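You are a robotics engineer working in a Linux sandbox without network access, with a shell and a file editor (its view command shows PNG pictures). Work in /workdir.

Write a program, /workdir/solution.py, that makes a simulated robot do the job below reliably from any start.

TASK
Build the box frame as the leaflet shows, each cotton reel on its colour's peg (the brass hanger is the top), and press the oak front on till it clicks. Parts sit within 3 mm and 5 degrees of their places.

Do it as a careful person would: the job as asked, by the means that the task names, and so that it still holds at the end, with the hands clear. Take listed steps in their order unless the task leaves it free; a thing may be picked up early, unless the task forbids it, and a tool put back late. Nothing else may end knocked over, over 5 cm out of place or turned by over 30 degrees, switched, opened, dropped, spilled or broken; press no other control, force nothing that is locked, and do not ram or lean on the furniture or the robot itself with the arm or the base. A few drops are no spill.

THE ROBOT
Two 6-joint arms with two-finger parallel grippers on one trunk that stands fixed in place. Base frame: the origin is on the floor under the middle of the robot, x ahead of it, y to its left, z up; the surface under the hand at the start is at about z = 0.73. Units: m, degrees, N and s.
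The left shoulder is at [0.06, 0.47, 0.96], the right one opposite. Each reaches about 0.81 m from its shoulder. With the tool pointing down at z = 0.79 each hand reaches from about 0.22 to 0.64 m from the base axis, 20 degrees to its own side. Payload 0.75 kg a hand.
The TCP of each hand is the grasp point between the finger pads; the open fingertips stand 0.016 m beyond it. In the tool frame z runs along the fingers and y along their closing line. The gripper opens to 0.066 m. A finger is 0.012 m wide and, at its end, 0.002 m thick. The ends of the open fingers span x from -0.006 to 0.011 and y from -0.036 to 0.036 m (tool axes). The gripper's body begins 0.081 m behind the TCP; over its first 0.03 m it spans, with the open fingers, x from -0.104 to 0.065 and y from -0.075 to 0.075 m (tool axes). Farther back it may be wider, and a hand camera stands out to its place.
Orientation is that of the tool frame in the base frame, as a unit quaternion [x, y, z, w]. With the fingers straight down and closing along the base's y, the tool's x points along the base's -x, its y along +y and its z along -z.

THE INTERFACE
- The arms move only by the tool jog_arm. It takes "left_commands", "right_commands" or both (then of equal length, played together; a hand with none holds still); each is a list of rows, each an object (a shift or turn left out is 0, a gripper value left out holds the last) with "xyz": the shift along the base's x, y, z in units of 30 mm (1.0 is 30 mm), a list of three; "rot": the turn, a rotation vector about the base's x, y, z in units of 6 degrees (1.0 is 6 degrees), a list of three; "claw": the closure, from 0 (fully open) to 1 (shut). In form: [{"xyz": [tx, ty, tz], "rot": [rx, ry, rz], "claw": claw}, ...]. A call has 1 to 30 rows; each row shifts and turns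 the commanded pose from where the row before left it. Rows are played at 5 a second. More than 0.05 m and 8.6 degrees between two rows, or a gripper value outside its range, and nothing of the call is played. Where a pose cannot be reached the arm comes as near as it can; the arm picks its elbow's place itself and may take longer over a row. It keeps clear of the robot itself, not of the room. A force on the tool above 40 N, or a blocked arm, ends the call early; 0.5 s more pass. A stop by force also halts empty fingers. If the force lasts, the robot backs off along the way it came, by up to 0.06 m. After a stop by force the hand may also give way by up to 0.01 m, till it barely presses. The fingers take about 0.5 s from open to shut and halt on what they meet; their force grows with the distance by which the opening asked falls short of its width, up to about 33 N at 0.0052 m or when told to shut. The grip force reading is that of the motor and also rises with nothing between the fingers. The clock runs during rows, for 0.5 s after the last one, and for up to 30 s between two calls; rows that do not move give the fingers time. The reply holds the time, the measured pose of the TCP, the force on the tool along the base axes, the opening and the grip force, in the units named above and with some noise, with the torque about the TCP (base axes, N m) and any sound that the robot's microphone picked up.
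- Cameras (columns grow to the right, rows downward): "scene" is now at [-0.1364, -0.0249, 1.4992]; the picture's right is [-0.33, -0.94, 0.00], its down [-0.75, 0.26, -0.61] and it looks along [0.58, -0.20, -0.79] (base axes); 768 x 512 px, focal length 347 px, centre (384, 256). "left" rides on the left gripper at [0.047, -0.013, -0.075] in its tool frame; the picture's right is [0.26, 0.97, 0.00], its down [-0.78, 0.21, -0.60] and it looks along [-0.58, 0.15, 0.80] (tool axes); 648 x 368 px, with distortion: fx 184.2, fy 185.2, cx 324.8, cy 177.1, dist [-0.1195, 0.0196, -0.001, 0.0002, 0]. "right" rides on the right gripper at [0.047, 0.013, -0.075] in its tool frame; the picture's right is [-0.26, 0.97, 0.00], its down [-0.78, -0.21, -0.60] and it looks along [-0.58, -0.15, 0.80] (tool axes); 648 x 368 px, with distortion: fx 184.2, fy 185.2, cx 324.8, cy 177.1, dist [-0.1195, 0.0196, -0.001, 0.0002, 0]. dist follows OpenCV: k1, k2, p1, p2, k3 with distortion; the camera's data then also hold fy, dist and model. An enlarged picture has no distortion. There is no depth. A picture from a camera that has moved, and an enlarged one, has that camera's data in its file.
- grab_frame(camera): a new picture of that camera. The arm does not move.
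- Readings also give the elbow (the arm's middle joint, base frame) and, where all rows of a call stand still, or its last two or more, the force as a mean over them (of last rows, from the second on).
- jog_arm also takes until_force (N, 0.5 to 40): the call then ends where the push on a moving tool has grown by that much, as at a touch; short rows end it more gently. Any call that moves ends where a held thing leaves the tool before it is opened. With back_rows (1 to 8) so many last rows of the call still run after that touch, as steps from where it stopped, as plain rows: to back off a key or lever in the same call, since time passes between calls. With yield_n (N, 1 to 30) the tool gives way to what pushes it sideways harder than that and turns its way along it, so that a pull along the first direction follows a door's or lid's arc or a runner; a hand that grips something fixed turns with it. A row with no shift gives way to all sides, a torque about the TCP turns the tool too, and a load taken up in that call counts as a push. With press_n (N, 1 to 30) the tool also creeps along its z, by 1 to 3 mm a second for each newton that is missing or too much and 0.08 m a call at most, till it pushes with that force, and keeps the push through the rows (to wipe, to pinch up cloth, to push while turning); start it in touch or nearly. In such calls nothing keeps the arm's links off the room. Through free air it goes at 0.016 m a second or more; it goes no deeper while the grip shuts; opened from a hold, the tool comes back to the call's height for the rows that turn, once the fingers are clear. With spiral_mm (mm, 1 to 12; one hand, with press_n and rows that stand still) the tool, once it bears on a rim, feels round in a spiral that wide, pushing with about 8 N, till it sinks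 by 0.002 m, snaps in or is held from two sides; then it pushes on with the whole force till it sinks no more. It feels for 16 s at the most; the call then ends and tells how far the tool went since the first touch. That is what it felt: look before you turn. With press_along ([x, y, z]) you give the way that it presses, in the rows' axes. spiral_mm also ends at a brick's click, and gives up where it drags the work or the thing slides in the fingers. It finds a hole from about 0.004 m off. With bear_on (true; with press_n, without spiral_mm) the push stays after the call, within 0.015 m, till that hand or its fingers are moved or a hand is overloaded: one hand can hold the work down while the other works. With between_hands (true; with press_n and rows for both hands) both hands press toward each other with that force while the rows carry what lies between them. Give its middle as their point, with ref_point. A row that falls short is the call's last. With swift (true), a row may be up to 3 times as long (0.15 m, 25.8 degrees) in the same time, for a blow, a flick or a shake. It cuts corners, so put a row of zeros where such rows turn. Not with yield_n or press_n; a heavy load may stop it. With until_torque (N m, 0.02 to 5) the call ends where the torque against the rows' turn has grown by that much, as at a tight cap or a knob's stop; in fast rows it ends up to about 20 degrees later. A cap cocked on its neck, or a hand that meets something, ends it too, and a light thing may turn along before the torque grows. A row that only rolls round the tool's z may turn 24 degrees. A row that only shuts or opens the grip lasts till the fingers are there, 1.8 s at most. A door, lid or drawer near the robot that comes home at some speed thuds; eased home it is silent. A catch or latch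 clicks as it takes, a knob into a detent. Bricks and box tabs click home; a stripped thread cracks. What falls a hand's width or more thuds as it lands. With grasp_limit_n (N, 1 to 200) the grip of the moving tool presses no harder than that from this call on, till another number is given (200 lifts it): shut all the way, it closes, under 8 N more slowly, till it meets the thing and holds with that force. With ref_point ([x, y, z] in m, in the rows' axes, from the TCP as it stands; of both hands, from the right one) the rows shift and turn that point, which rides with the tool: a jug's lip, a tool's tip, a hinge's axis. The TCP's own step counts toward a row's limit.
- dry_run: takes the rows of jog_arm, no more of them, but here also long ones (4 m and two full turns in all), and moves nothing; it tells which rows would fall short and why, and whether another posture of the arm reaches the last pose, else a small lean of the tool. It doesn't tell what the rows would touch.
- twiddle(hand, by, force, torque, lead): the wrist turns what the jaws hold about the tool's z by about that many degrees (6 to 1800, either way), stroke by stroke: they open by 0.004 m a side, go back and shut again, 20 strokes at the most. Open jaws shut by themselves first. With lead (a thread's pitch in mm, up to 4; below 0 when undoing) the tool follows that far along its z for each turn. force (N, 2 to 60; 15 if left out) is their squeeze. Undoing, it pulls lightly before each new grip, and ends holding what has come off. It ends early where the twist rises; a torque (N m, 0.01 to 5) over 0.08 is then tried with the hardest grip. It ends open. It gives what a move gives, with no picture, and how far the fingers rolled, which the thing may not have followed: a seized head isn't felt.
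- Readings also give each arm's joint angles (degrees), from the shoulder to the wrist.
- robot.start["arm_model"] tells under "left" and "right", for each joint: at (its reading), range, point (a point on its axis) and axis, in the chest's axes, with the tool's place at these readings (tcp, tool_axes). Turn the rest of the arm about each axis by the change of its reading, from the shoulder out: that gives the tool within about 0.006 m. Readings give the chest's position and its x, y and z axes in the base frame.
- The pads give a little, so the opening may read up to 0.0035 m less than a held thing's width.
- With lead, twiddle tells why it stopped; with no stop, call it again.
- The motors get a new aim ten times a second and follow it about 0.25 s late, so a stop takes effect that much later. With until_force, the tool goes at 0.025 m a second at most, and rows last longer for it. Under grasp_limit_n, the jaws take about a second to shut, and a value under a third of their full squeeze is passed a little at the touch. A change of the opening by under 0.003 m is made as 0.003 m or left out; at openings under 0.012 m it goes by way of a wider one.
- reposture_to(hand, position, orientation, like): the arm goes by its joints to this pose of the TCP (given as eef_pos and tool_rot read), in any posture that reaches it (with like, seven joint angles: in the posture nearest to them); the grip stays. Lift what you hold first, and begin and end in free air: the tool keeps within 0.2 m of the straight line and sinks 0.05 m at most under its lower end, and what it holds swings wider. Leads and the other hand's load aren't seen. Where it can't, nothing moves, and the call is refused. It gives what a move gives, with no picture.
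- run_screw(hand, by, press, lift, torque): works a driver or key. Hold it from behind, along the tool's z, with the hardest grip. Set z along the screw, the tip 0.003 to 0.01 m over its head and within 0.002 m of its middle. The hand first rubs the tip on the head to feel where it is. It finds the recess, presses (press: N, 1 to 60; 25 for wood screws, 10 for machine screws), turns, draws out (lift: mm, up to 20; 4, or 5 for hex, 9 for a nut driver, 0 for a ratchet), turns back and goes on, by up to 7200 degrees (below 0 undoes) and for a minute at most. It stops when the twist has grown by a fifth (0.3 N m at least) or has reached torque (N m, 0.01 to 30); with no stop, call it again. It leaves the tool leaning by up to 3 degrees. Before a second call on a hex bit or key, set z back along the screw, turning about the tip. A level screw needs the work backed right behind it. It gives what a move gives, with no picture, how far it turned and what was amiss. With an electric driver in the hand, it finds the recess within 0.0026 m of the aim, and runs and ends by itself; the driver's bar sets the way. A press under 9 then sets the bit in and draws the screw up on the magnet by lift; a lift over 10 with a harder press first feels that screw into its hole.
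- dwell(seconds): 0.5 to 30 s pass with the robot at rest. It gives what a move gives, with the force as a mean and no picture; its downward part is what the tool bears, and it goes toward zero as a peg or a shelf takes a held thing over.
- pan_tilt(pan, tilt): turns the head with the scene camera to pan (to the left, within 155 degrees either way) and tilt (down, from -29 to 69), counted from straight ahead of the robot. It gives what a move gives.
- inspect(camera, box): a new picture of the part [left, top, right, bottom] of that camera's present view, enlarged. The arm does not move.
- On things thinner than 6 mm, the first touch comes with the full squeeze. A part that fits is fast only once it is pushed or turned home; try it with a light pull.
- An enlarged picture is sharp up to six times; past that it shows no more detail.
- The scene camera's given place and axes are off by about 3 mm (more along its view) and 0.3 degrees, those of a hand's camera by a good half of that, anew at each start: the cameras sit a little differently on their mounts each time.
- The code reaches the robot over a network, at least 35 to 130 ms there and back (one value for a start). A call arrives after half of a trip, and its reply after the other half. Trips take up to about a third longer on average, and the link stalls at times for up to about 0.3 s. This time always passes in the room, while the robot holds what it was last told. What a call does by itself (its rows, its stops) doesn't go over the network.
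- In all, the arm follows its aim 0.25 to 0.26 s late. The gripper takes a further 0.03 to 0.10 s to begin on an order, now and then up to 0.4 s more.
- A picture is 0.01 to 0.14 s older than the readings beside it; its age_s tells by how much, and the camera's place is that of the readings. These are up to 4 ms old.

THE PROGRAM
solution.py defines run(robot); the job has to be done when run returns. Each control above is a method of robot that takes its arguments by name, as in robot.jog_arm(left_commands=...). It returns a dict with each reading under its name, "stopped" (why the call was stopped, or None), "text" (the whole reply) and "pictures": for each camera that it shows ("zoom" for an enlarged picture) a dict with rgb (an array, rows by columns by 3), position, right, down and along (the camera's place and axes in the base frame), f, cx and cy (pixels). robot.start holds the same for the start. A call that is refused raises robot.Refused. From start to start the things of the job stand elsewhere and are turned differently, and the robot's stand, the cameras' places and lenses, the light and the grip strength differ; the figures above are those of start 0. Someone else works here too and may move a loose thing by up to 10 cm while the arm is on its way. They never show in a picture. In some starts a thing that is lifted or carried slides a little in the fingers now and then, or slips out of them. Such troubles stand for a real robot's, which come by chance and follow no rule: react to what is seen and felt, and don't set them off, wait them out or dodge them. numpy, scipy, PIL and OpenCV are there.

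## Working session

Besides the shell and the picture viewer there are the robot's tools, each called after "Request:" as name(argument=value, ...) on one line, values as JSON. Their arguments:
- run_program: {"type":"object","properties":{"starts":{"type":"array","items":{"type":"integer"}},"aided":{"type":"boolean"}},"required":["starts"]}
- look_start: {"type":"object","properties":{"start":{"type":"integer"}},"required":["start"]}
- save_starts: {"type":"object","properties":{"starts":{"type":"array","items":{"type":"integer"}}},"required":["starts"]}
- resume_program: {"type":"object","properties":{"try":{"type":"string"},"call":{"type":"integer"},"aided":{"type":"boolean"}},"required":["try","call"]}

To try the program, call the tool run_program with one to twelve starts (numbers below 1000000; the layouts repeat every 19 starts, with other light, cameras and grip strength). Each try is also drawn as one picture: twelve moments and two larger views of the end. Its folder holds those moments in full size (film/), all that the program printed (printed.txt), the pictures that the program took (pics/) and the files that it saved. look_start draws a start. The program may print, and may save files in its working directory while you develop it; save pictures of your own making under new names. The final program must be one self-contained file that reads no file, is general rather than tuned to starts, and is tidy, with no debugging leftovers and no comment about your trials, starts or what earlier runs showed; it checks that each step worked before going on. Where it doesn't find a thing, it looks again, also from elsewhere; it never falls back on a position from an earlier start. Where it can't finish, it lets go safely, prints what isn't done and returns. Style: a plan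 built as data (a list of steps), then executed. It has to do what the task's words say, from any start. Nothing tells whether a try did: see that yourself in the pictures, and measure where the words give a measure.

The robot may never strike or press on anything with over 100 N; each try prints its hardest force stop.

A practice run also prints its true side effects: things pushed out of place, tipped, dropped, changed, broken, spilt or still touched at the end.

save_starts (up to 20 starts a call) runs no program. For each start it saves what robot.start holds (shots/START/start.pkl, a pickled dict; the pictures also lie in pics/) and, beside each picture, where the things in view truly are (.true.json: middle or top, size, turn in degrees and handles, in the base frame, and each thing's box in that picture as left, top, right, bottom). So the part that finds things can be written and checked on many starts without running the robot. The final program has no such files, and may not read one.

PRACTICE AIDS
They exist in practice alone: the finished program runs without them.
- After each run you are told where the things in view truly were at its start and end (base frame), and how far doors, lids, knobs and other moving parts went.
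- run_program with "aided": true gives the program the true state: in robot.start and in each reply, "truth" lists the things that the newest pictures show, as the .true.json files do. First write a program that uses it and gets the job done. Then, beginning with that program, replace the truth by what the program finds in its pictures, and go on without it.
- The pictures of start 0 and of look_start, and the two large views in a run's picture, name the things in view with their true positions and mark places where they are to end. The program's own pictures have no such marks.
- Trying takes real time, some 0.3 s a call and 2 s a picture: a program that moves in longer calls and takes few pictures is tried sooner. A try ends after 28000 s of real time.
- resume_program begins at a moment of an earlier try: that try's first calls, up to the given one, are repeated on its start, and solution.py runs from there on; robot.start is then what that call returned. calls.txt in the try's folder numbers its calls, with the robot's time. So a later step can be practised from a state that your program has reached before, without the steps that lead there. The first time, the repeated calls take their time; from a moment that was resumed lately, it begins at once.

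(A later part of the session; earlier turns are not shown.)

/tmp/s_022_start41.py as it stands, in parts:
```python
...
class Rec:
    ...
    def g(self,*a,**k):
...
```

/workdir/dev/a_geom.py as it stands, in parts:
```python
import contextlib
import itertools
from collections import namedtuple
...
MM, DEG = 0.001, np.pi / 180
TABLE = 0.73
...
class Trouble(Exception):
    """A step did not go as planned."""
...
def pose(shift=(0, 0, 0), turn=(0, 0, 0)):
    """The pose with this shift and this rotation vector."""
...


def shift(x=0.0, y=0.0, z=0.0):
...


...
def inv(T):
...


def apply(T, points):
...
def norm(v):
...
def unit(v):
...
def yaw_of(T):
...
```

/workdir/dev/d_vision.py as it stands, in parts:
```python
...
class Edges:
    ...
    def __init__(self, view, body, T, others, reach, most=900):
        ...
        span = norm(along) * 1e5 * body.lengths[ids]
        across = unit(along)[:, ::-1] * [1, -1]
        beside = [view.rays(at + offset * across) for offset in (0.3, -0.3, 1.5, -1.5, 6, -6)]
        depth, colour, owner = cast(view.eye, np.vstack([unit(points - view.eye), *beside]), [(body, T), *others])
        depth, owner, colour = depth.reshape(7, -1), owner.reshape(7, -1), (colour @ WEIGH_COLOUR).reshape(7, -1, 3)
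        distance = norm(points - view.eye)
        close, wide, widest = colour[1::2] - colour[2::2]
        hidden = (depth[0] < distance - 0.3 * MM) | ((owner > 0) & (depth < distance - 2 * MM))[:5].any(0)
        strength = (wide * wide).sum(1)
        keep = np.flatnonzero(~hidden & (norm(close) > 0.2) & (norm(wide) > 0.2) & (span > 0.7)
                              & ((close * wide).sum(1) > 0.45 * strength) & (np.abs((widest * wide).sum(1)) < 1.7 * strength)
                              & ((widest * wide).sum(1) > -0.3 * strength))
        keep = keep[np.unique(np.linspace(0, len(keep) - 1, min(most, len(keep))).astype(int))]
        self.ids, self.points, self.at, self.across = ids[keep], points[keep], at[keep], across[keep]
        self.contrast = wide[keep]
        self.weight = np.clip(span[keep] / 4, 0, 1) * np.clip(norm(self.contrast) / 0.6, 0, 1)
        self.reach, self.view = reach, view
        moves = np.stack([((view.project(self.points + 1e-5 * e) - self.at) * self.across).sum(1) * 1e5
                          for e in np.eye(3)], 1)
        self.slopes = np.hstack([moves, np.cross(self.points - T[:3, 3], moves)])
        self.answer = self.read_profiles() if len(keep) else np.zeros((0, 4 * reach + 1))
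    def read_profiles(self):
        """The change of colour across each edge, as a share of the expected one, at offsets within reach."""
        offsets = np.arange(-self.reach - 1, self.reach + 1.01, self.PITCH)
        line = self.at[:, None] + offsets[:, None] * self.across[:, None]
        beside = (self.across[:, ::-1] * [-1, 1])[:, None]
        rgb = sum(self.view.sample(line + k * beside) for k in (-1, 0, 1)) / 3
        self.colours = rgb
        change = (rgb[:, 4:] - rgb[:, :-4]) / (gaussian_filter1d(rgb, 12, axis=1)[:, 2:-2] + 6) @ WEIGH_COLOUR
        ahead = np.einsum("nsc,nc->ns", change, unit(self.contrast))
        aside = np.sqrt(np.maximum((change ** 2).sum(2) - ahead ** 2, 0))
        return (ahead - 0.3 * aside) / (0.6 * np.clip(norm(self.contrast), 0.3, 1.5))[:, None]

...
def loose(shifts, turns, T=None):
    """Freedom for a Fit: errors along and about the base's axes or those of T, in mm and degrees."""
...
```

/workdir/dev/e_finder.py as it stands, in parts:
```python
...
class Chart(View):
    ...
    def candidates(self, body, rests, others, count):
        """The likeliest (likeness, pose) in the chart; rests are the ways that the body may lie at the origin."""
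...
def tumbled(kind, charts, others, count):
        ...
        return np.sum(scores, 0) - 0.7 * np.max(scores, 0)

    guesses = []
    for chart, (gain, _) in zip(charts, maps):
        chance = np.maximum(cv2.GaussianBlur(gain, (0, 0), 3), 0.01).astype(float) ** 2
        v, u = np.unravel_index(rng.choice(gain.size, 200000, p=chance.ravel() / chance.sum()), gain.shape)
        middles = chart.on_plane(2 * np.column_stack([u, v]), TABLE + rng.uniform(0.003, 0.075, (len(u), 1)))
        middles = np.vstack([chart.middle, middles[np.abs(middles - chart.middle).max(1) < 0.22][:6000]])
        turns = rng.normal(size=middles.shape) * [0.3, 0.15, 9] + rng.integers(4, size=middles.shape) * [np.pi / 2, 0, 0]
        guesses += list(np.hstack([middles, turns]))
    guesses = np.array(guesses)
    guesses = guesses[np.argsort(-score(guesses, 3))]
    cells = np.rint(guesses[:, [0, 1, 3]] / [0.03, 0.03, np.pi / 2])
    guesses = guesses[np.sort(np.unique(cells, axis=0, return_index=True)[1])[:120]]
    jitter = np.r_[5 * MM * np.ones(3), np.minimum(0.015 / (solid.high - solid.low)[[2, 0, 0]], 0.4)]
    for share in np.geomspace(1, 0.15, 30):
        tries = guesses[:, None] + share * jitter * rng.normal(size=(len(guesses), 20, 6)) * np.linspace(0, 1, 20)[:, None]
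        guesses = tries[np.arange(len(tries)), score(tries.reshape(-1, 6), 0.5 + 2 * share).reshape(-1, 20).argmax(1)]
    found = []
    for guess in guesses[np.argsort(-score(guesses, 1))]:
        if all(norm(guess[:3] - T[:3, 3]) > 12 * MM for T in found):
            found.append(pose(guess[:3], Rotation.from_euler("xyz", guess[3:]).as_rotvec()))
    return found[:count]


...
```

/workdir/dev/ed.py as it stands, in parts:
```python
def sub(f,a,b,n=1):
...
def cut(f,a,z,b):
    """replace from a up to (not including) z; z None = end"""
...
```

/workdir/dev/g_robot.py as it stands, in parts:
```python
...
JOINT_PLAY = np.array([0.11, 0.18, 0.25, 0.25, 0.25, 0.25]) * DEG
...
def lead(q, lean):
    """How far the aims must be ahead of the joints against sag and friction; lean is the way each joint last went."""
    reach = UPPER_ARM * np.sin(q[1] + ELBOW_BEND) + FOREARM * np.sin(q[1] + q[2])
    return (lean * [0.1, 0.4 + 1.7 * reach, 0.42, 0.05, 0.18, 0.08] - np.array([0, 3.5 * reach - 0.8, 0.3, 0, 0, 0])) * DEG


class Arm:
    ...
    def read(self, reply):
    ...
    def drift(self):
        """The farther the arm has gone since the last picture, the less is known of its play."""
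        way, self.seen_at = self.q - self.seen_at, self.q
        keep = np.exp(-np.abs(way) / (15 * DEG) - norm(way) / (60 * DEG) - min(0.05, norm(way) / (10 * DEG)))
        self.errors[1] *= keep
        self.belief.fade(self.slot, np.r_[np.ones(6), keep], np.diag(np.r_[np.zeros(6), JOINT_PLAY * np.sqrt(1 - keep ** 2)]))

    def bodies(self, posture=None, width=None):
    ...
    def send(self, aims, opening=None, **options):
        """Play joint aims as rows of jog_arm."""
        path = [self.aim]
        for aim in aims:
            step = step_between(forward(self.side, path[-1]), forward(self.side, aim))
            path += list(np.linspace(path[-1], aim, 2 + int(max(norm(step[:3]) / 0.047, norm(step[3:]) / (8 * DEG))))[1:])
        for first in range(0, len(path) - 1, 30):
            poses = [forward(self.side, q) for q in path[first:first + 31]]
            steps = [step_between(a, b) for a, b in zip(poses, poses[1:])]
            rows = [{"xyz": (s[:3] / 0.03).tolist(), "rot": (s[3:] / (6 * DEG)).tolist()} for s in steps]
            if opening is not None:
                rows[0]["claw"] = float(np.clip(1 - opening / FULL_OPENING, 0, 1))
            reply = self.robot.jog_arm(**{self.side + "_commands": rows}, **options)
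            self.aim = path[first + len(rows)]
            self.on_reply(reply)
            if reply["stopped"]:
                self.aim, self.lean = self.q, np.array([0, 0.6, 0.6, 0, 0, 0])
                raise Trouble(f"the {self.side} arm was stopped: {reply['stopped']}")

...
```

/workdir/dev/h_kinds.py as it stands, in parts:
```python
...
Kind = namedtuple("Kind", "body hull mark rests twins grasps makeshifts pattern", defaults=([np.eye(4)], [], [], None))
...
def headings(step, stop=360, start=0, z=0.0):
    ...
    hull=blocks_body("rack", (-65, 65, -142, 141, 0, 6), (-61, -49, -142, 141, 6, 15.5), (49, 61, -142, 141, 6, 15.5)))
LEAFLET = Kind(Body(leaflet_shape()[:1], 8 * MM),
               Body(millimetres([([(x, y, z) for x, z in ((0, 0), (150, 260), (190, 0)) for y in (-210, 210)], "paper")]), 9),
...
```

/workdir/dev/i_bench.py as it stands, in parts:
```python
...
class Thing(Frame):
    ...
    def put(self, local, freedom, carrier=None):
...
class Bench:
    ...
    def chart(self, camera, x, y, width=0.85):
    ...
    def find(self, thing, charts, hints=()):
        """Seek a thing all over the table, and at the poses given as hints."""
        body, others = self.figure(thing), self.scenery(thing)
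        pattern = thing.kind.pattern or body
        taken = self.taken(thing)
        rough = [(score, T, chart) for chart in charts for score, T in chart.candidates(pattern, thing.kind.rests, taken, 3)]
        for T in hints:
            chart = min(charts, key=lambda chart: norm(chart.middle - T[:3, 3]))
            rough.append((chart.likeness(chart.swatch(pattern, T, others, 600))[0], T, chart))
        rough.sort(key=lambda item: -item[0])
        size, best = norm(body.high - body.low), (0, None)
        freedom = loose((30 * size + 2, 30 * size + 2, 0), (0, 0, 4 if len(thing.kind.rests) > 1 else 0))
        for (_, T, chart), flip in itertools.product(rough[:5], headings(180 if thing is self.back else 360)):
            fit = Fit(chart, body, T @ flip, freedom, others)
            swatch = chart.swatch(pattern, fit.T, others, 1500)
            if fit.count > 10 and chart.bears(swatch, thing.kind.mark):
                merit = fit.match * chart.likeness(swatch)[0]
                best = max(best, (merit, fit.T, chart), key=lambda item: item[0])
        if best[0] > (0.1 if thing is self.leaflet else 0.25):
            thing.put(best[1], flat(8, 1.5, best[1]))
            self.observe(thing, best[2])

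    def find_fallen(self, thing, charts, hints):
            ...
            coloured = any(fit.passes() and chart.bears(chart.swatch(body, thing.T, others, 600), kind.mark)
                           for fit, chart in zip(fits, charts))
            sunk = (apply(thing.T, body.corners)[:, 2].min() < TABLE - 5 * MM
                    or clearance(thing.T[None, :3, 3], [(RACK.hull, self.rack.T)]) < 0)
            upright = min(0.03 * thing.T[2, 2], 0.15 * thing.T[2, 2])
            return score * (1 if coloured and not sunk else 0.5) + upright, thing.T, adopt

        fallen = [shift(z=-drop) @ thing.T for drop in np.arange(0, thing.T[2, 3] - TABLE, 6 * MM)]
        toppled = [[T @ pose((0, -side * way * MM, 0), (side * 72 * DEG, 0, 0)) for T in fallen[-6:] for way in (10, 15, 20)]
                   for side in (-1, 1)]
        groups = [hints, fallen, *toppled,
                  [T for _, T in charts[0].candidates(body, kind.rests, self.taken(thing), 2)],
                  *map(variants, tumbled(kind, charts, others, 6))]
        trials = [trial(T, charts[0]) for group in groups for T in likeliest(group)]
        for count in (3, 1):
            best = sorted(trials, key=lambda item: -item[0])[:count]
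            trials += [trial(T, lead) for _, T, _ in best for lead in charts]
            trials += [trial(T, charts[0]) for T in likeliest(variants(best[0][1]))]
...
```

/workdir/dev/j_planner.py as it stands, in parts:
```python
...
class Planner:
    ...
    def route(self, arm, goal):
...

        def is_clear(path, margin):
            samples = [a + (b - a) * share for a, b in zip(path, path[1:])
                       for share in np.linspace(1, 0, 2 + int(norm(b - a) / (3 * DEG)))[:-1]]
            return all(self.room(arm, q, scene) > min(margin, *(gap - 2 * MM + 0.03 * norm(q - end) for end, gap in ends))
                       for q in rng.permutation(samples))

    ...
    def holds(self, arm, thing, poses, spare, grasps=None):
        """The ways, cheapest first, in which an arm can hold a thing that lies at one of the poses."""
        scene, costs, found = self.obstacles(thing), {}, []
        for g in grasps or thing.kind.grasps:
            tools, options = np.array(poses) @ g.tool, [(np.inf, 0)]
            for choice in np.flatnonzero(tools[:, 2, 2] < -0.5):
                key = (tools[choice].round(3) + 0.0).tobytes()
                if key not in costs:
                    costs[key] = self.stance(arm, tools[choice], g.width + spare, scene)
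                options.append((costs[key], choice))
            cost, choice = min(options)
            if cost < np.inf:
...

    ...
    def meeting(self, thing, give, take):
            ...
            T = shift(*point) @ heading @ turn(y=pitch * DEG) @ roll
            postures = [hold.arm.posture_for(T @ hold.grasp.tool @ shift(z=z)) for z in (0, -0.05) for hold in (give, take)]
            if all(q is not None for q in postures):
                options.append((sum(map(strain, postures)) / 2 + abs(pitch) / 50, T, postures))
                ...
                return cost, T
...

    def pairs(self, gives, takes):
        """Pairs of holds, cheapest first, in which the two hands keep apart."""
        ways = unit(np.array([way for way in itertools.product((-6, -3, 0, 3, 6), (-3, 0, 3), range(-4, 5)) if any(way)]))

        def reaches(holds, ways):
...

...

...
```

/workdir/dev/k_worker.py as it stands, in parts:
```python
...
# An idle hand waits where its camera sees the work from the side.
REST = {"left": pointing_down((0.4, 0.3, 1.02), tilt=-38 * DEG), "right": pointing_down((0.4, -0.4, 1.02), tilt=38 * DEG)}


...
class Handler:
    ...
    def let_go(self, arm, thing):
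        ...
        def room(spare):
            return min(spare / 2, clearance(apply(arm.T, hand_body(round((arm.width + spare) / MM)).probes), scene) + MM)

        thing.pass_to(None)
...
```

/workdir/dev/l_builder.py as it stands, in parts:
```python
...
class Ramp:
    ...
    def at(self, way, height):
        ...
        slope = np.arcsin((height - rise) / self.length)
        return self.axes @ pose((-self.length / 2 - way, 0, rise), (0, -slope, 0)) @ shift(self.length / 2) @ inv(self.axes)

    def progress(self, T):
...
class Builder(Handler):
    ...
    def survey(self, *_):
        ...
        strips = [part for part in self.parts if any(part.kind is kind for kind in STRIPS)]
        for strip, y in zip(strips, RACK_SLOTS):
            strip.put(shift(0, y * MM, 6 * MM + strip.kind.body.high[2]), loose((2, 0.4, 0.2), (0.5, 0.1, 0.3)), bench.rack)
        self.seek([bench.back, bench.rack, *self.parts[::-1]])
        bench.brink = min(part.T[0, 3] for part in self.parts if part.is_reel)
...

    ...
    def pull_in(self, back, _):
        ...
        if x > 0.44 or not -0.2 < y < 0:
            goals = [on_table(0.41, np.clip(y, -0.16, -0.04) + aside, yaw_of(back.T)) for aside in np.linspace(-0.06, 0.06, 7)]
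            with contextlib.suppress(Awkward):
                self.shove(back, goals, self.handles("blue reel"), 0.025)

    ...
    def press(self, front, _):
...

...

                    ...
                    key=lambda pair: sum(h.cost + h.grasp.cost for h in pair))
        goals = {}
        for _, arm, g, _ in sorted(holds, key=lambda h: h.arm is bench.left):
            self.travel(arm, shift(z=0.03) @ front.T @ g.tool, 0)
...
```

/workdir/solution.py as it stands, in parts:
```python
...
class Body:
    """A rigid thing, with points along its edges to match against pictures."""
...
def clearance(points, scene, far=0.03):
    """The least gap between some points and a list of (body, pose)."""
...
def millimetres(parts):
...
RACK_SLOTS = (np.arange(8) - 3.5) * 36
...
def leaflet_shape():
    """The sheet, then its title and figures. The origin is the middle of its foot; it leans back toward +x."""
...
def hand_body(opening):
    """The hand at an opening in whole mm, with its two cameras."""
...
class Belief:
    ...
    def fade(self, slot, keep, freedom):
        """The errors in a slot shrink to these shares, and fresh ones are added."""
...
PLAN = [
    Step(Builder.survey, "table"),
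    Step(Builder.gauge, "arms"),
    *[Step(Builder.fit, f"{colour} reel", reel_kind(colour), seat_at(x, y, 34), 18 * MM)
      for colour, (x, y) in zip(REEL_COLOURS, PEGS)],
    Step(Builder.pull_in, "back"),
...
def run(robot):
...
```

```bash
cd /workdir && cat > /tmp/e5.py <<'EOF'
exec(open('/workdir/dev/ed.py').read())
sub('a_geom.py','import contextlib\n','''"""Builds the box frame with cotton reels.

Models of the parts are fitted to the edges in the pictures, and one filter turns these fits into the poses of the
parts and the errors of the arms. PLAN, at the end of the file, lists the steps; run() carries them out.
"""
import contextlib
''')
sub('d_vision.py','        self.colours = rgb\n','')
sub('d_vision.py','''        strength = (wide * wide).sum(1)
''','''        inner, strength, outer = ((step * wide).sum(1) for step in (close, wide, widest))
''')
cut('d_vision.py','                              & ((close * wide).sum(1)','        keep = keep[np.unique','''                              & (inner > 0.45 * strength) & (outer < 1.7 * strength) & (outer > -0.3 * strength))
''')
sub('e_finder.py','''        turns = rng.normal(size=middles.shape) * [0.3, 0.15, 9] + rng.integers(4, size=middles.shape) * [np.pi / 2, 0, 0]
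''','''        turns = rng.normal(size=middles.shape) * [0.3, 0.15, 9]
        turns += rng.integers(4, size=middles.shape) * [np.pi / 2, 0, 0]
''')
sub('e_finder.py','''        tries = guesses[:, None] + share * jitter * rng.normal(size=(len(guesses), 20, 6)) * np.linspace(0, 1, 20)[:, None]
''','''        steps = rng.normal(size=(len(guesses), 20, 6)) * np.linspace(0, 1, 20)[:, None]
        tries = guesses[:, None] + share * jitter * steps
''')
sub('g_robot.py','''    return (lean * [0.1, 0.4 + 1.7 * reach, 0.42, 0.05, 0.18, 0.08] - np.array([0, 3.5 * reach - 0.8, 0.3, 0, 0, 0])) * DEG
''','''    friction = np.array([0.1, 0.4 + 1.7 * reach, 0.42, 0.05, 0.18, 0.08])
    sag = np.array([0, 3.5 * reach - 0.8, 0.3, 0, 0, 0])
    return (lean * friction - sag) * DEG
''')
sub('g_robot.py','''        self.belief.fade(self.slot, np.r_[np.ones(6), keep], np.diag(np.r_[np.zeros(6), JOINT_PLAY * np.sqrt(1 - keep ** 2)]))
''','''        fresh = np.r_[np.zeros(6), JOINT_PLAY * np.sqrt(1 - keep ** 2)]
        self.belief.fade(self.slot, np.r_[np.ones(6), keep], np.diag(fresh))
''')
sub('g_robot.py','''            path += list(np.linspace(path[-1], aim, 2 + int(max(norm(step[:3]) / 0.047, norm(step[3:]) / (8 * DEG))))[1:])
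''','''            count = 1 + int(max(norm(step[:3]) / 0.047, norm(step[3:]) / (8 * DEG)))
            path += list(np.linspace(path[-1], aim, count + 1)[1:])
''')
cut('h_kinds.py','LEAFLET = Kind(',None,'''EASEL = [(x, y, z) for x, z in ((0, 0), (150, 260), (190, 0)) for y in (-210, 210)]
LEAFLET = Kind(Body(leaflet_shape()[:1], 8 * MM), Body(millimetres([(EASEL, "paper")]), 9), "paper",
               headings(5, 46, -45, TABLE), pattern=Body(leaflet_shape(), 9))
''')
sub('i_bench.py','''        rough = [(score, T, chart) for chart in charts for score, T in chart.candidates(pattern, thing.kind.rests, taken, 3)]
''','''        rough = [(score, T, chart) for chart in charts
                 for score, T in chart.candidates(pattern, thing.kind.rests, taken, 3)]
''')
sub('i_bench.py',''' for T in fallen[-6:] for way in (10, 15, 20)]
                   for side in (-1, 1)]''','''
                    for T in fallen[-6:] for way in (10, 15, 20)] for side in (-1, 1)]''')
sub('j_planner.py','''        def is_clear(path, margin):
''','''        def needed(q, margin):
            return min(margin, *(gap - 2 * MM + 0.03 * norm(q - end) for end, gap in ends))

        def is_clear(path, margin):
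''')
sub('j_planner.py','''min(margin, *(gap - 2 * MM + 0.03 * norm(q - end) for end, gap in ends))
                       for q in rng.permutation(samples))''','needed(q, margin) for q in rng.permutation(samples))')
sub('j_planner.py','''shift(z=z)) for z in (0, -0.05) for hold in (give, take)]''','''shift(z=z))
                        for z in (0, -0.05) for hold in (give, take)]''')
sub('j_planner.py','''        ways = unit(np.array([way for way in itertools.product((-6, -3, 0, 3, 6), (-3, 0, 3), range(-4, 5)) if any(way)]))
''','''        lattice = itertools.product((-6, -3, 0, 3, 6), (-3, 0, 3), range(-4, 5))
        ways = unit(np.array([way for way in lattice if any(way)]))
''')
sub('j_planner.py','np.array(poses) @ g.tool','np.reshape(poses, (-1, 4, 4)) @ g.tool')
sub('k_worker.py','''tilt=-38 * DEG), "right"''','''tilt=-38 * DEG),
        "right"''')
sub('k_worker.py','''            return min(spare / 2, clearance(apply(arm.T, hand_body(round((arm.width + spare) / MM)).probes), scene) + MM)
''','''            hand = hand_body(round((arm.width + spare) / MM))
            return min(spare / 2, clearance(apply(arm.T, hand.probes), scene) + MM)
''')
sub('l_builder.py','''        return self.axes @ pose((-self.length / 2 - way, 0, rise), (0, -slope, 0)) @ shift(self.length / 2) @ inv(self.axes)
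''','''        trailing = pose((-self.length / 2 - way, 0, rise), (0, -slope, 0))
        return self.axes @ trailing @ shift(self.length / 2) @ inv(self.axes)
''')
sub('l_builder.py','''        for strip, y in zip(strips, RACK_SLOTS):
            strip.put(shift(0, y * MM, 6 * MM + strip.kind.body.high[2]), loose((2, 0.4, 0.2), (0.5, 0.1, 0.3)), bench.rack)
''','''        play = loose((2, 0.4, 0.2), (0.5, 0.1, 0.3))
        for strip, y in zip(strips, RACK_SLOTS):
            strip.put(shift(0, y * MM, 6 * MM + strip.kind.body.high[2]), play, bench.rack)
''')
sub('l_builder.py','''yaw_of(back.T)) for aside in np.linspace(-0.06, 0.06, 7)]''','''yaw_of(back.T))
                     for aside in np.linspace(-0.06, 0.06, 7)]''')
sub('l_builder.py','''        goals = {}
''','''        if max(h.cost for h in holds) == np.inf:
            raise Trouble(f"the hands cannot both reach the {front.name}")
        goals = {}
''')
EOF
python /tmp/e5.py && python dev/build.py && python /tmp/lint.py; grep -n -i "open(\|pickle\|import os\|truth\|debug\|start [0-9]" solution.py; (timeout 500 python /tmp/t.py 3 1 > /tmp/k1.txt 2>&1 & timeout 500 python /tmp/t.py 9 17 > /tmp/k2.txt 2>&1; wait); cat /tmp/k1.txt /tmp/k2.txt | cut -c1-200
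```

```text
2077 lines
unused def run
3 356 861 20 []
1 352 846 19 []
9 340 821 19 []
17 404 1026 21 []
```

Request:
run_program(starts=[124,125,126,127,128,129,130,131,132,133,134,135])

```text
start 124: the program ran to its end; ended at 1233 s after 735 calls; force stops 0; side effects: none; picture: runs/038_start124/film.png
truly, at the start (base frame, m): box frame back middle [0.417, -0.067, 0.749], turned -89.0 degrees; long lining strip middle [0.399, 0.125, 0.757], turned 3.0 degrees; long lining strip middle [0.397, 0.161, 0.757], turned 3.0 degrees; short lining strip middle [0.396, 0.197, 0.757], turned 3.0 degrees; short lining strip middle [0.394, 0.233, 0.757], turned 3.0 degrees; long divider middle [0.392, 0.268, 0.752], turned 3.0 degrees; long divider middle [0.391, 0.304, 0.752], turned 3.0 degrees; short divider middle [0.389, 0.34, 0.752], turned 3.0 degrees; short divider middle [0.387, 0.376, 0.752], turned 3.0 degrees; red cotton reel middle [0.297, -0.506, 0.744], turned -95.0 degrees; orange cotton reel middle [0.382, -0.371, 0.744], turned 13.0 degrees; yellow cotton reel middle [0.312, -0.307, 0.744], turned -106.0 degrees; green cotton reel middle [0.344, -0.482, 0.744], turned -88.0 degrees; blue cotton reel middle [0.288, -0.24, 0.744], turned -93.0 degrees; purple cotton reel middle [0.369, -0.255, 0.744], turned -66.0 degrees; pink cotton reel middle [0.29, -0.356, 0.744], turned -92.0 degrees
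truly, at the end (base frame, m): box frame back middle [0.433, -0.168, 0.749], turned -89.0 degrees; long lining strip middle [0.503, -0.167, 0.761], turned -89.0 degrees; long lining strip middle [0.335, -0.169, 0.761], turned -89.0 degrees; short lining strip middle [0.418, -0.069, 0.761], turned -179.0 degrees; short lining strip middle [0.42, -0.267, 0.761], turned -179.0 degrees; long divider middle [0.447, -0.168, 0.766], turned 91.0 degrees; long divider middle [0.392, -0.169, 0.766], turned 91.0 degrees; short divider middle [0.419, -0.136, 0.766], turned -179.0 degrees; short divider middle [0.42, -0.201, 0.766], turned 1.0 degrees; red cotton reel middle [0.473, -0.102, 0.764], turned 119.0 degrees; orange cotton reel middle [0.474, -0.167, 0.764], turned 68.0 degrees; yellow cotton reel middle [0.474, -0.232, 0.764], turned -99.0 degrees; green cotton reel middle [0.418, -0.103, 0.764], turned -177.0 degrees; blue cotton reel middle [0.419, -0.168, 0.764], turned -81.0 degrees; purple cotton reel middle [0.42, -0.232, 0.764], turned -66.0 degrees; pink cotton reel middle [0.364, -0.103, 0.764], turned 83.0 degrees
The box frame is built, and its front has clicked home.

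start 125: the program ran to its end; ended at 1264 s after 741 calls; force stops 0; side effects: none; picture: runs/038_start125/film.png
truly, at the start (base frame, m): box frame back middle [0.445, -0.069, 0.749], turned -180.0 degrees; long lining strip middle [0.452, 0.101, 0.757], turned 9.0 degrees; long lining strip middle [0.446, 0.136, 0.757], turned 9.0 degrees; short lining strip middle [0.441, 0.172, 0.757], turned 9.0 degrees; short lining strip middle [0.435, 0.207, 0.757], turned 9.0 degrees; long divider middle [0.43, 0.243, 0.752], turned 9.0 degrees; long divider middle [0.424, 0.278, 0.752], turned 9.0 degrees; short divider middle [0.418, 0.314, 0.752], turned 9.0 degrees; short divider middle [0.413, 0.35, 0.752], turned 9.0 degrees; red cotton reel middle [0.352, -0.468, 0.744], turned -85.0 degrees; orange cotton reel middle [0.411, -0.386, 0.744], turned -93.0 degrees; yellow cotton reel middle [0.342, -0.288, 0.744], turned -74.0 degrees; green cotton reel middle [0.413, -0.466, 0.744], turned -97.0 degrees; blue cotton reel middle [0.344, -0.243, 0.744], turned -92.0 degrees; purple cotton reel middle [0.398, -0.259, 0.744], turned 67.0 degrees; pink cotton reel middle [0.337, -0.347, 0.744], turned -89.0 degrees
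truly, at the end (base frame, m): box frame back middle [0.418, -0.178, 0.749], turned -180.0 degrees; long lining strip middle [0.418, -0.247, 0.761], turned 0.0 degrees; long lining strip middle [0.417, -0.079, 0.761], turned -180.0 degrees; short lining strip middle [0.517, -0.163, 0.761], turned -89.0 degrees; short lining strip middle [0.319, -0.165, 0.761], turned -90.0 degrees; long divider middle [0.418, -0.192, 0.766], turned -179.0 degrees; long divider middle [0.418, -0.137, 0.766], turned -179.0 degrees; short divider middle [0.45, -0.164, 0.766], turned 90.0 degrees; short divider middle [0.385, -0.164, 0.766], turned 91.0 degrees; red cotton reel middle [0.483, -0.218, 0.764], turned 171.0 degrees; orange cotton reel middle [0.418, -0.219, 0.764], turned -48.0 degrees; yellow cotton reel middle [0.354, -0.218, 0.764], turned -87.0 degrees; green cotton reel middle [0.482, -0.163, 0.764], turned 8.0 degrees; blue cotton reel middle [0.417, -0.163, 0.764], turned 133.0 degrees; purple cotton reel middle [0.353, -0.164, 0.764], turned -70.0 degrees; pink cotton reel middle [0.483, -0.108, 0.764], turned 24.0 degrees
The box frame is built, and its front has clicked home.

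start 126: the program ran to its end; ended at 1169 s after 647 calls; force stops 0; side effects: none; picture: runs/038_start126/film.png
truly, at the start (base frame, m): box frame back middle [0.482, -0.075, 0.749], turned -172.0 degrees; long lining strip middle [0.514, 0.12, 0.757], turned -10.0 degrees; long lining strip middle [0.52, 0.155, 0.757], turned -10.0 degrees; short lining strip middle [0.526, 0.191, 0.757], turned -10.0 degrees; short lining strip middle [0.532, 0.226, 0.757], turned -10.0 degrees; long divider middle [0.538, 0.262, 0.752], turned -10.0 degrees; long divider middle [0.545, 0.297, 0.752], turned -10.0 degrees; short divider middle [0.551, 0.333, 0.752], turned -10.0 degrees; short divider middle [0.557, 0.368, 0.752], turned -10.0 degrees; red cotton reel middle [0.334, -0.512, 0.744], turned -99.0 degrees; orange cotton reel middle [0.398, -0.39, 0.744], turned -76.0 degrees; yellow cotton reel middle [0.337, -0.296, 0.744], turned -86.0 degrees; green cotton reel middle [0.379, -0.474, 0.744], turned -93.0 degrees; blue cotton reel middle [0.363, -0.242, 0.744], turned -93.0 degrees; purple cotton reel middle [0.416, -0.249, 0.744], turned -90.0 degrees; pink cotton reel middle [0.342, -0.352, 0.744], turned -88.0 degrees
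truly, at the end (base frame, m): box frame back middle [0.412, -0.094, 0.749], turned -172.0 degrees; long lining strip middle [0.422, -0.163, 0.761], turned 8.0 degrees; long lining strip middle [0.398, 0.004, 0.761], turned 8.0 degrees; short lining strip middle [0.508, -0.065, 0.761], turned -82.0 degrees; short lining strip middle [0.312, -0.093, 0.761], turned -82.0 degrees; long divider middle [0.414, -0.106, 0.766], turned 8.0 degrees; long divider middle [0.406, -0.052, 0.766], turned 8.0 degrees; short divider middle [0.442, -0.075, 0.766], turned -82.0 degrees; short divider middle [0.378, -0.084, 0.766], turned -82.0 degrees; red cotton reel middle [0.482, -0.125, 0.764], turned -180.0 degrees; orange cotton reel middle [0.418, -0.134, 0.764], turned -75.0 degrees; yellow cotton reel middle [0.353, -0.144, 0.764], turned -74.0 degrees; green cotton reel middle [0.474, -0.07, 0.764], turned 35.0 degrees; blue cotton reel middle [0.409, -0.08, 0.764], turned 61.0 degrees; purple cotton reel middle [0.345, -0.088, 0.764], turned -15.0 degrees; pink cotton reel middle [0.467, -0.017, 0.764], turned -2.0 degrees
Stopped: there is no room to slide the back. Not done: line up the oak front, draw on the oak front, press the oak front, check the oak front.

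start 127: the program ran to its end; ended at 1366 s after 789 calls; force stops 0; side effects: none; picture: runs/038_start127/film.png
truly, at the start (base frame, m): box frame back middle [0.437, -0.135, 0.749], turned -93.0 degrees; long lining strip middle [0.395, 0.043, 0.757], turned 9.0 degrees; long lining strip middle [0.389, 0.078, 0.757], turned 9.0 degrees; short lining strip middle [0.384, 0.114, 0.757], turned 9.0 degrees; short lining strip middle [0.378, 0.149, 0.757], turned 9.0 degrees; long divider middle [0.372, 0.185, 0.752], turned 9.0 degrees; long divider middle [0.367, 0.221, 0.752], turned 9.0 degrees; short divider middle [0.361, 0.256, 0.752], turned 9.0 degrees; short divider middle [0.355, 0.292, 0.752], turned 9.0 degrees; red cotton reel middle [0.248, -0.522, 0.744], turned 137.0 degrees; orange cotton reel middle [0.306, -0.43, 0.744], turned -67.0 degrees; yellow cotton reel middle [0.243, -0.334, 0.744], turned -95.0 degrees; green cotton reel middle [0.322, -0.501, 0.744], turned -113.0 degrees; blue cotton reel middle [0.255, -0.242, 0.744], turned -104.0 degrees; purple cotton reel middle [0.293, -0.303, 0.744], turned 70.0 degrees; pink cotton reel middle [0.246, -0.387, 0.744], turned -122.0 degrees
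truly, at the end (base frame, m): box frame back middle [0.43, -0.165, 0.749], turned -93.0 degrees; long lining strip middle [0.5, -0.169, 0.761], turned 87.0 degrees; long lining strip middle [0.332, -0.159, 0.761], turned 87.0 degrees; short lining strip middle [0.421, -0.065, 0.761], turned 177.0 degrees; short lining strip middle [0.409, -0.263, 0.761], turned 177.0 degrees; long divider middle [0.443, -0.167, 0.766], turned 87.0 degrees; long divider middle [0.388, -0.163, 0.766], turned 86.0 degrees; short divider middle [0.417, -0.132, 0.766], turned -3.0 degrees; short divider middle [0.414, -0.197, 0.766], turned 177.0 degrees; red cotton reel middle [0.475, -0.102, 0.764], turned -10.0 degrees; orange cotton reel middle [0.471, -0.167, 0.764], turned 4.0 degrees; yellow cotton reel middle [0.467, -0.232, 0.764], turned -97.0 degrees; green cotton reel middle [0.42, -0.099, 0.764], turned -11.0 degrees; blue cotton reel middle [0.416, -0.164, 0.764], turned -93.0 degrees; purple cotton reel middle [0.412, -0.23, 0.764], turned 86.0 degrees; pink cotton reel middle [0.365, -0.096, 0.764], turned -71.0 degrees
The box frame is built, and its front has clicked home.

start 128: the program ran to its end; ended at 1454 s after 827 calls; force stops 0; side effects: none; picture: runs/038_start128/film.png
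truly, at the start (base frame, m): box frame back middle [0.45, -0.078, 0.749], turned 96.0 degrees; long lining strip middle [0.376, 0.141, 0.757], turned -21.0 degrees; long lining strip middle [0.389, 0.174, 0.757], turned -21.0 degrees; short lining strip middle [0.403, 0.208, 0.757], turned -21.0 degrees; short lining strip middle [0.416, 0.241, 0.757], turned -21.0 degrees; long divider middle [0.429, 0.275, 0.752], turned -21.0 degrees; long divider middle [0.442, 0.309, 0.752], turned -21.0 degrees; short divider middle [0.455, 0.342, 0.752], turned -21.0 degrees; short divider middle [0.468, 0.376, 0.752], turned -21.0 degrees; red cotton reel middle [0.333, -0.531, 0.744], turned -74.0 degrees; orange cotton reel middle [0.32, -0.371, 0.744], turned -84.0 degrees; yellow cotton reel middle [0.261, -0.284, 0.744], turned -94.0 degrees; green cotton reel middle [0.246, -0.472, 0.744], turned 79.0 degrees; blue cotton reel middle [0.281, -0.203, 0.744], turned -77.0 degrees; purple cotton reel middle [0.313, -0.265, 0.744], turned -83.0 degrees; pink cotton reel middle [0.237, -0.337, 0.744], turned -85.0 degrees
truly, at the end (base frame, m): box frame back middle [0.407, -0.166, 0.749], turned 97.0 degrees; long lining strip middle [0.338, -0.174, 0.761], turned -84.0 degrees; long lining strip middle [0.505, -0.155, 0.761], turned 96.0 degrees; short lining strip middle [0.432, -0.262, 0.761], turned -173.0 degrees; short lining strip middle [0.41, -0.065, 0.761], turned -173.0 degrees; long divider middle [0.394, -0.168, 0.766], turned 96.0 degrees; long divider middle [0.448, -0.161, 0.766], turned 96.0 degrees; short divider middle [0.425, -0.197, 0.766], turned 7.0 degrees; short divider middle [0.417, -0.132, 0.766], turned -173.0 degrees; red cotton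 reel middle [0.374, -0.234, 0.764], turned -121.0 degrees; orange cotton reel middle [0.367, -0.17, 0.764], turned 42.0 degrees; yellow cotton reel middle [0.36, -0.105, 0.764], turned 165.0 degrees; green cotton reel middle [0.429, -0.229, 0.764], turned -145.0 degrees; blue cotton reel middle [0.421, -0.163, 0.764], turned 132.0 degrees; purple cotton reel middle [0.414, -0.099, 0.764], turned -3.0 degrees; pink cotton reel middle [0.484, -0.222, 0.764], turned 73.0 degrees
The box frame is built, and its front has clicked home.

start 129: the program ran to its end; ended at 1318 s after 738 calls; force stops 0; side effects: none; picture: runs/038_start129/film.png
truly, at the start (base frame, m): box frame back middle [0.445, -0.079, 0.749], turned -94.0 degrees; long lining strip middle [0.327, 0.118, 0.757], turned -6.0 degrees; long lining strip middle [0.331, 0.154, 0.757], turned -6.0 degrees; short lining strip middle [0.334, 0.189, 0.757], turned -6.0 degrees; short lining strip middle [0.338, 0.225, 0.757], turned -6.0 degrees; long divider middle [0.341, 0.261, 0.752], turned -6.0 degrees; long divider middle [0.345, 0.297, 0.752], turned -6.0 degrees; short divider middle [0.349, 0.333, 0.752], turned -6.0 degrees; short divider middle [0.352, 0.368, 0.752], turned -6.0 degrees; red cotton reel middle [0.256, -0.462, 0.744], turned -82.0 degrees; orange cotton reel middle [0.311, -0.377, 0.744], turned -90.0 degrees; yellow cotton reel middle [0.241, -0.287, 0.744], turned -96.0 degrees; green cotton reel middle [0.301, -0.42, 0.744], turned -84.0 degrees; blue cotton reel middle [0.242, -0.172, 0.744], turned -83.0 degrees; purple cotton reel middle [0.294, -0.253, 0.744], turned -78.0 degrees; pink cotton reel middle [0.262, -0.367, 0.744], turned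 -96.0 degrees
truly, at the end (base frame, m): box frame back middle [0.432, -0.173, 0.749], turned -95.0 degrees; long lining strip middle [0.501, -0.178, 0.761], turned 85.0 degrees; long lining strip middle [0.333, -0.165, 0.761], turned 85.0 degrees; short lining strip middle [0.424, -0.072, 0.761], turned 175.0 degrees; short lining strip middle [0.409, -0.27, 0.761], turned 175.0 degrees; long divider middle [0.444, -0.174, 0.766], turned 85.0 degrees; long divider middle [0.389, -0.17, 0.766], turned 85.0 degrees; short divider middle [0.419, -0.14, 0.766], turned 176.0 degrees; short divider middle [0.414, -0.204, 0.766], turned -5.0 degrees; red cotton reel middle [0.477, -0.111, 0.764], turned 109.0 degrees; orange cotton reel middle [0.472, -0.175, 0.764], turned -31.0 degrees; yellow cotton reel middle [0.466, -0.241, 0.764], turned -27.0 degrees; green cotton reel middle [0.422, -0.106, 0.764], turned -170.0 degrees; blue cotton reel middle [0.417, -0.171, 0.764], turned 108.0 degrees; purple cotton reel middle [0.412, -0.237, 0.764], turned -58.0 degrees; pink cotton reel middle [0.368, -0.102, 0.764], turned 78.0 degrees
The box frame is built, and its front has clicked home.

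start 130: the program ran to its end; ended at 1367 s after 774 calls; force stops 0; side effects: none; picture: runs/038_start130/film.png
truly, at the start (base frame, m): box frame back middle [0.423, -0.081, 0.749], turned -81.0 degrees; long lining strip middle [0.446, 0.12, 0.757], turned -19.0 degrees; long lining strip middle [0.458, 0.154, 0.757], turned -19.0 degrees; short lining strip middle [0.47, 0.188, 0.757], turned -19.0 degrees; short lining strip middle [0.482, 0.222, 0.757], turned -19.0 degrees; long divider middle [0.493, 0.256, 0.752], turned -19.0 degrees; long divider middle [0.505, 0.29, 0.752], turned -19.0 degrees; short divider middle [0.517, 0.324, 0.752], turned -19.0 degrees; short divider middle [0.529, 0.358, 0.752], turned -19.0 degrees; red cotton reel middle [0.245, -0.49, 0.744], turned 115.0 degrees; orange cotton reel middle [0.333, -0.393, 0.744], turned -81.0 degrees; yellow cotton reel middle [0.249, -0.31, 0.744], turned 37.0 degrees; green cotton reel middle [0.299, -0.45, 0.744], turned 160.0 degrees; blue cotton reel middle [0.249, -0.18, 0.744], turned -75.0 degrees; purple cotton reel middle [0.34, -0.274, 0.744], turned -83.0 degrees; pink cotton reel middle [0.25, -0.36, 0.744], turned -78.0 degrees
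truly, at the end (base frame, m): box frame back middle [0.433, -0.163, 0.749], turned -81.0 degrees; long lining strip middle [0.502, -0.152, 0.761], turned -81.0 degrees; long lining strip middle [0.335, -0.179, 0.761], turned -81.0 degrees; short lining strip middle [0.403, -0.068, 0.761], turned -171.0 degrees; short lining strip middle [0.433, -0.264, 0.761], turned -171.0 degrees; long divider middle [0.445, -0.162, 0.766], turned 99.0 degrees; long divider middle [0.391, -0.171, 0.766], turned 99.0 degrees; short divider middle [0.413, -0.134, 0.766], turned -171.0 degrees; short divider middle [0.423, -0.198, 0.766], turned 9.0 degrees; red cotton reel middle [0.462, -0.093, 0.764], turned 19.0 degrees; orange cotton reel middle [0.473, -0.157, 0.764], turned -175.0 degrees; yellow cotton reel middle [0.483, -0.221, 0.764], turned 47.0 degrees; green cotton reel middle [0.409, -0.101, 0.764], turned -12.0 degrees; blue cotton reel middle [0.419, -0.166, 0.764], turned -55.0 degrees; purple cotton reel middle [0.429, -0.229, 0.764], turned -14.0 degrees; pink cotton reel middle [0.354, -0.109, 0.764], turned 0.0 degrees
The box frame is built, and its front has clicked home.

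start 131: the program ran to its end; ended at 1524 s after 830 calls; force stops 0; side effects: none; picture: runs/038_start131/film.png
truly, at the start (base frame, m): box frame back middle [0.475, -0.182, 0.749], turned -97.0 degrees; long lining strip middle [0.486, -0.002, 0.757], turned -3.0 degrees; long lining strip middle [0.488, 0.034, 0.757], turned -3.0 degrees; short lining strip middle [0.49, 0.07, 0.757], turned -3.0 degrees; short lining strip middle [0.492, 0.106, 0.757], turned -3.0 degrees; long divider middle [0.494, 0.142, 0.752], turned -3.0 degrees; long divider middle [0.496, 0.178, 0.752], turned -3.0 degrees; short divider middle [0.498, 0.214, 0.752], turned -3.0 degrees; short divider middle [0.5, 0.249, 0.752], turned -3.0 degrees; red cotton reel middle [0.312, -0.561, 0.744], turned 37.0 degrees; orange cotton reel middle [0.366, -0.479, 0.744], turned -131.0 degrees; yellow cotton reel middle [0.306, -0.374, 0.744], turned -81.0 degrees; green cotton reel middle [0.363, -0.548, 0.744], turned -90.0 degrees; blue cotton reel middle [0.288, -0.209, 0.744], turned 160.0 degrees; purple cotton reel middle [0.307, -0.313, 0.744], turned -105.0 degrees; pink cotton reel middle [0.282, -0.431, 0.744], turned -102.0 degrees
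truly, at the end (base frame, m): box frame back middle [0.441, -0.169, 0.749], turned -98.0 degrees; long lining strip middle [0.51, -0.178, 0.761], turned 82.0 degrees; long lining strip middle [0.343, -0.155, 0.761], turned -98.0 degrees; short lining strip middle [0.439, -0.068, 0.761], turned 172.0 degrees; short lining strip middle [0.413, -0.265, 0.761], turned -8.0 degrees; long divider middle [0.453, -0.17, 0.766], turned 82.0 degrees; long divider middle [0.399, -0.162, 0.766], turned 82.0 degrees; short divider middle [0.43, -0.134, 0.766], turned -8.0 degrees; short divider middle [0.422, -0.199, 0.766], turned 172.0 degrees; red cotton reel middle [0.49, -0.11, 0.764], turned -136.0 degrees; orange cotton reel middle [0.482, -0.174, 0.764], turned -153.0 degrees; yellow cotton reel middle [0.472, -0.239, 0.764], turned -74.0 degrees; green cotton reel middle [0.436, -0.102, 0.764], turned -7.0 degrees; blue cotton reel middle [0.427, -0.166, 0.764], turned 162.0 degrees; purple cotton reel middle [0.418, -0.231, 0.764], turned -112.0 degrees; pink cotton reel middle [0.381, -0.095, 0.764], turned -76.0 degrees
The box frame is built, and its front has clicked home.

start 132: the program ran to its end; ended at 1275 s after 722 calls; force stops 0; side effects: none; picture: runs/038_start132/film.png
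truly, at the start (base frame, m): box frame back middle [0.372, -0.072, 0.749], turned -179.0 degrees; long lining strip middle [0.469, 0.139, 0.757], turned 6.0 degrees; long lining strip middle [0.465, 0.175, 0.757], turned 6.0 degrees; short lining strip middle [0.461, 0.211, 0.757], turned 6.0 degrees; short lining strip middle [0.458, 0.247, 0.757], turned 6.0 degrees; long divider middle [0.454, 0.282, 0.752], turned 6.0 degrees; long divider middle [0.451, 0.318, 0.752], turned 6.0 degrees; short divider middle [0.447, 0.354, 0.752], turned 6.0 degrees; short divider middle [0.444, 0.39, 0.752], turned 6.0 degrees; red cotton reel middle [0.4, -0.554, 0.744], turned 64.0 degrees; orange cotton reel middle [0.31, -0.381, 0.744], turned -107.0 degrees; yellow cotton reel middle [0.256, -0.288, 0.744], turned -83.0 degrees; green cotton reel middle [0.34, -0.495, 0.744], turned -65.0 degrees; blue cotton reel middle [0.251, -0.242, 0.744], turned -97.0 degrees; purple cotton reel middle [0.318, -0.249, 0.744], turned -64.0 degrees; pink cotton reel middle [0.25, -0.345, 0.744], turned 177.0 degrees
truly, at the end (base frame, m): box frame back middle [0.423, -0.178, 0.749], turned -179.0 degrees; long lining strip middle [0.425, -0.247, 0.761], turned 1.0 degrees; long lining strip middle [0.421, -0.079, 0.761], turned -179.0 degrees; short lining strip middle [0.522, -0.162, 0.761], turned 91.0 degrees; short lining strip middle [0.324, -0.165, 0.761], turned -89.0 degrees; long divider middle [0.424, -0.191, 0.766], turned -179.0 degrees; long divider middle [0.422, -0.136, 0.766], turned -179.0 degrees; short divider middle [0.456, -0.163, 0.766], turned 92.0 degrees; short divider middle [0.391, -0.164, 0.766], turned 92.0 degrees; red cotton reel middle [0.489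, -0.217, 0.764], turned 22.0 degrees; orange cotton reel middle [0.424, -0.218, 0.764], turned -66.0 degrees; yellow cotton reel middle [0.359, -0.22, 0.764], turned -38.0 degrees; green cotton reel middle [0.488, -0.162, 0.764], turned -155.0 degrees; blue cotton reel middle [0.423, -0.163, 0.764], turned -66.0 degrees; purple cotton reel middle [0.357, -0.165, 0.764], turned -5.0 degrees; pink cotton reel middle [0.487, -0.106, 0.764], turned -4.0 degrees
The box frame is built, and its front has clicked home.

start 133: the program ran to its end; ended at 1395 s after 833 calls; force stops 0; side effects: none; picture: runs/038_start133/film.png
truly, at the start (base frame, m): box frame back middle [0.356, -0.127, 0.749], turned -94.0 degrees; long lining strip middle [0.426, 0.07, 0.757], turned -3.0 degrees; long lining strip middle [0.429, 0.106, 0.757], turned -3.0 degrees; short lining strip middle [0.431, 0.142, 0.757], turned -3.0 degrees; short lining strip middle [0.433, 0.178, 0.757], turned -3.0 degrees; long divider middle [0.435, 0.214, 0.752], turned -3.0 degrees; long divider middle [0.437, 0.249, 0.752], turned -3.0 degrees; short divider middle [0.439, 0.285, 0.752], turned -3.0 degrees; short divider middle [0.442, 0.321, 0.752], turned -3.0 degrees; red cotton reel middle [0.352, -0.586, 0.744], turned -100.0 degrees; orange cotton reel middle [0.302, -0.423, 0.744], turned -105.0 degrees; yellow cotton reel middle [0.254, -0.362, 0.744], turned -87.0 degrees; green cotton reel middle [0.307, -0.526, 0.744], turned -154.0 degrees; blue cotton reel middle [0.25, -0.314, 0.744], turned -90.0 degrees; purple cotton reel middle [0.307, -0.288, 0.744], turned -14.0 degrees; pink cotton reel middle [0.229, -0.415, 0.744], turned -89.0 degrees
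truly, at the end (base frame, m): box frame back middle [0.438, -0.162, 0.749], turned -94.0 degrees; long lining strip middle [0.507, -0.167, 0.761], turned -94.0 degrees; long lining strip middle [0.339, -0.155, 0.761], turned -94.0 degrees; short lining strip middle [0.43, -0.062, 0.761], turned 176.0 degrees; short lining strip middle [0.417, -0.26, 0.761], turned 176.0 degrees; long divider middle [0.452, -0.163, 0.766], turned 86.0 degrees; long divider middle [0.397, -0.159, 0.766], turned 86.0 degrees; short divider middle [0.426, -0.129, 0.766], turned -4.0 degrees; short divider middle [0.422, -0.193, 0.766], turned 176.0 degrees; red cotton reel middle [0.482, -0.1, 0.764], turned -147.0 degrees; orange cotton reel middle [0.478, -0.164, 0.764], turned -72.0 degrees; yellow cotton reel middle [0.473, -0.23, 0.764], turned -48.0 degrees; green cotton reel middle [0.427, -0.096, 0.764], turned -71.0 degrees; blue cotton reel middle [0.423, -0.161, 0.764], turned -56.0 degrees; purple cotton reel middle [0.418, -0.226, 0.764], turned 18.0 degrees; pink cotton reel middle [0.372, -0.093, 0.764], turned -33.0 degrees
The box frame is built, and its front has clicked home.

start 134: the program ran to its end; ended at 1380 s after 772 calls; force stops 0; side effects: none; picture: runs/038_start134/film.png
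truly, at the start (base frame, m): box frame back middle [0.447, -0.05, 0.749], turned -89.0 degrees; long lining strip middle [0.582, 0.135, 0.757], turned -12.0 degrees; long lining strip middle [0.59, 0.17, 0.757], turned -12.0 degrees; short lining strip middle [0.597, 0.205, 0.757], turned -12.0 degrees; short lining strip middle [0.605, 0.24, 0.757], turned -12.0 degrees; long divider middle [0.612, 0.275, 0.752], turned -12.0 degrees; long divider middle [0.62, 0.31, 0.752], turned -12.0 degrees; short divider middle [0.628, 0.346, 0.752], turned -12.0 degrees; short divider middle [0.635, 0.381, 0.752], turned -12.0 degrees; red cotton reel middle [0.394, -0.506, 0.744], turned -55.0 degrees; orange cotton reel middle [0.404, -0.385, 0.744], turned -86.0 degrees; yellow cotton reel middle [0.489, -0.228, 0.744], turned -99.0 degrees; green cotton reel middle [0.413, -0.446, 0.744], turned -94.0 degrees; blue cotton reel middle [0.37, -0.215, 0.744], turned -85.0 degrees; purple cotton reel middle [0.409, -0.262, 0.744], turned 156.0 degrees; pink cotton reel middle [0.358, -0.261, 0.744], turned -102.0 degrees
truly, at the end (base frame, m): box frame back middle [0.437, -0.165, 0.749], turned -89.0 degrees; long lining strip middle [0.506, -0.164, 0.761], turned -89.0 degrees; long lining strip middle [0.338, -0.167, 0.761], turned -89.0 degrees; short lining strip middle [0.42, -0.067, 0.761], turned 1.0 degrees; short lining strip middle [0.423, -0.265, 0.761], turned -179.0 degrees; long divider middle [0.449, -0.165, 0.766], turned -89.0 degrees; long divider middle [0.394, -0.166, 0.766], turned -89.0 degrees; short divider middle [0.421, -0.133, 0.766], turned 1.0 degrees; short divider middle [0.422, -0.198, 0.766], turned -179.0 degrees; red cotton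 reel middle [0.476, -0.099, 0.764], turned 66.0 degrees; orange cotton reel middle [0.477, -0.165, 0.764], turned 171.0 degrees; yellow cotton reel middle [0.478, -0.229, 0.764], turned 66.0 degrees; green cotton reel middle [0.421, -0.1, 0.764], turned -50.0 degrees; blue cotton reel middle [0.422, -0.166, 0.764], turned -126.0 degrees; purple cotton reel middle [0.423, -0.23, 0.764], turned 142.0 degrees; pink cotton reel middle [0.366, -0.101, 0.764], turned 63.0 degrees
The box frame is built, and its front has clicked home.

start 135: the program ran to its end; ended at 1459 s after 839 calls; force stops 0; side effects: none; picture: runs/038_start135/film.png
truly, at the start (base frame, m): box frame back middle [0.46, -0.077, 0.749], turned 92.0 degrees; long lining strip middle [0.497, 0.111, 0.757], turned -5.0 degrees; long lining strip middle [0.499, 0.147, 0.757], turned -5.0 degrees; short lining strip middle [0.502, 0.183, 0.757], turned -5.0 degrees; short lining strip middle [0.505, 0.219, 0.757], turned -5.0 degrees; long divider middle [0.508, 0.255, 0.752], turned -5.0 degrees; long divider middle [0.511, 0.291, 0.752], turned -5.0 degrees; short divider middle [0.514, 0.327, 0.752], turned -5.0 degrees; short divider middle [0.517, 0.363, 0.752], turned -5.0 degrees; red cotton reel middle [0.417, -0.517, 0.744], turned -123.0 degrees; orange cotton reel middle [0.409, -0.364, 0.744], turned -101.0 degrees; yellow cotton reel middle [0.349, -0.304, 0.744], turned -94.0 degrees; green cotton reel middle [0.357, -0.471, 0.744], turned -117.0 degrees; blue cotton reel middle [0.347, -0.256, 0.744], turned -108.0 degrees; purple cotton reel middle [0.41, -0.26, 0.744], turned -88.0 degrees; pink cotton reel middle [0.419, -0.418, 0.744], turned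 -82.0 degrees
truly, at the end (base frame, m): box frame back middle [0.399, -0.167, 0.749], turned 92.0 degrees; long lining strip middle [0.329, -0.169, 0.761], turned -88.0 degrees; long lining strip middle [0.497, -0.164, 0.761], turned -88.0 degrees; short lining strip middle [0.417, -0.265, 0.761], turned 2.0 degrees; short lining strip middle [0.41, -0.067, 0.761], turned -178.0 degrees; long divider middle [0.386, -0.168, 0.766], turned -88.0 degrees; long divider middle [0.441, -0.166, 0.766], turned -88.0 degrees; short divider middle [0.415, -0.199, 0.766], turned -178.0 degrees; short divider middle [0.413, -0.135, 0.766], turned 2.0 degrees; red cotton reel middle [0.361, -0.233, 0.764], turned -5.0 degrees; orange cotton reel middle [0.358, -0.168, 0.764], turned -11.0 degrees; yellow cotton reel middle [0.356, -0.103, 0.764], turned 176.0 degrees; green cotton reel middle [0.416, -0.231, 0.764], turned -109.0 degrees; blue cotton reel middle [0.413, -0.167, 0.764], turned 41.0 degrees; purple cotton reel middle [0.411, -0.101, 0.764], turned -20.0 degrees; pink cotton reel middle [0.471, -0.229, 0.764], turned -46.0 degrees
The box frame is built, and its front has clicked home.
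```

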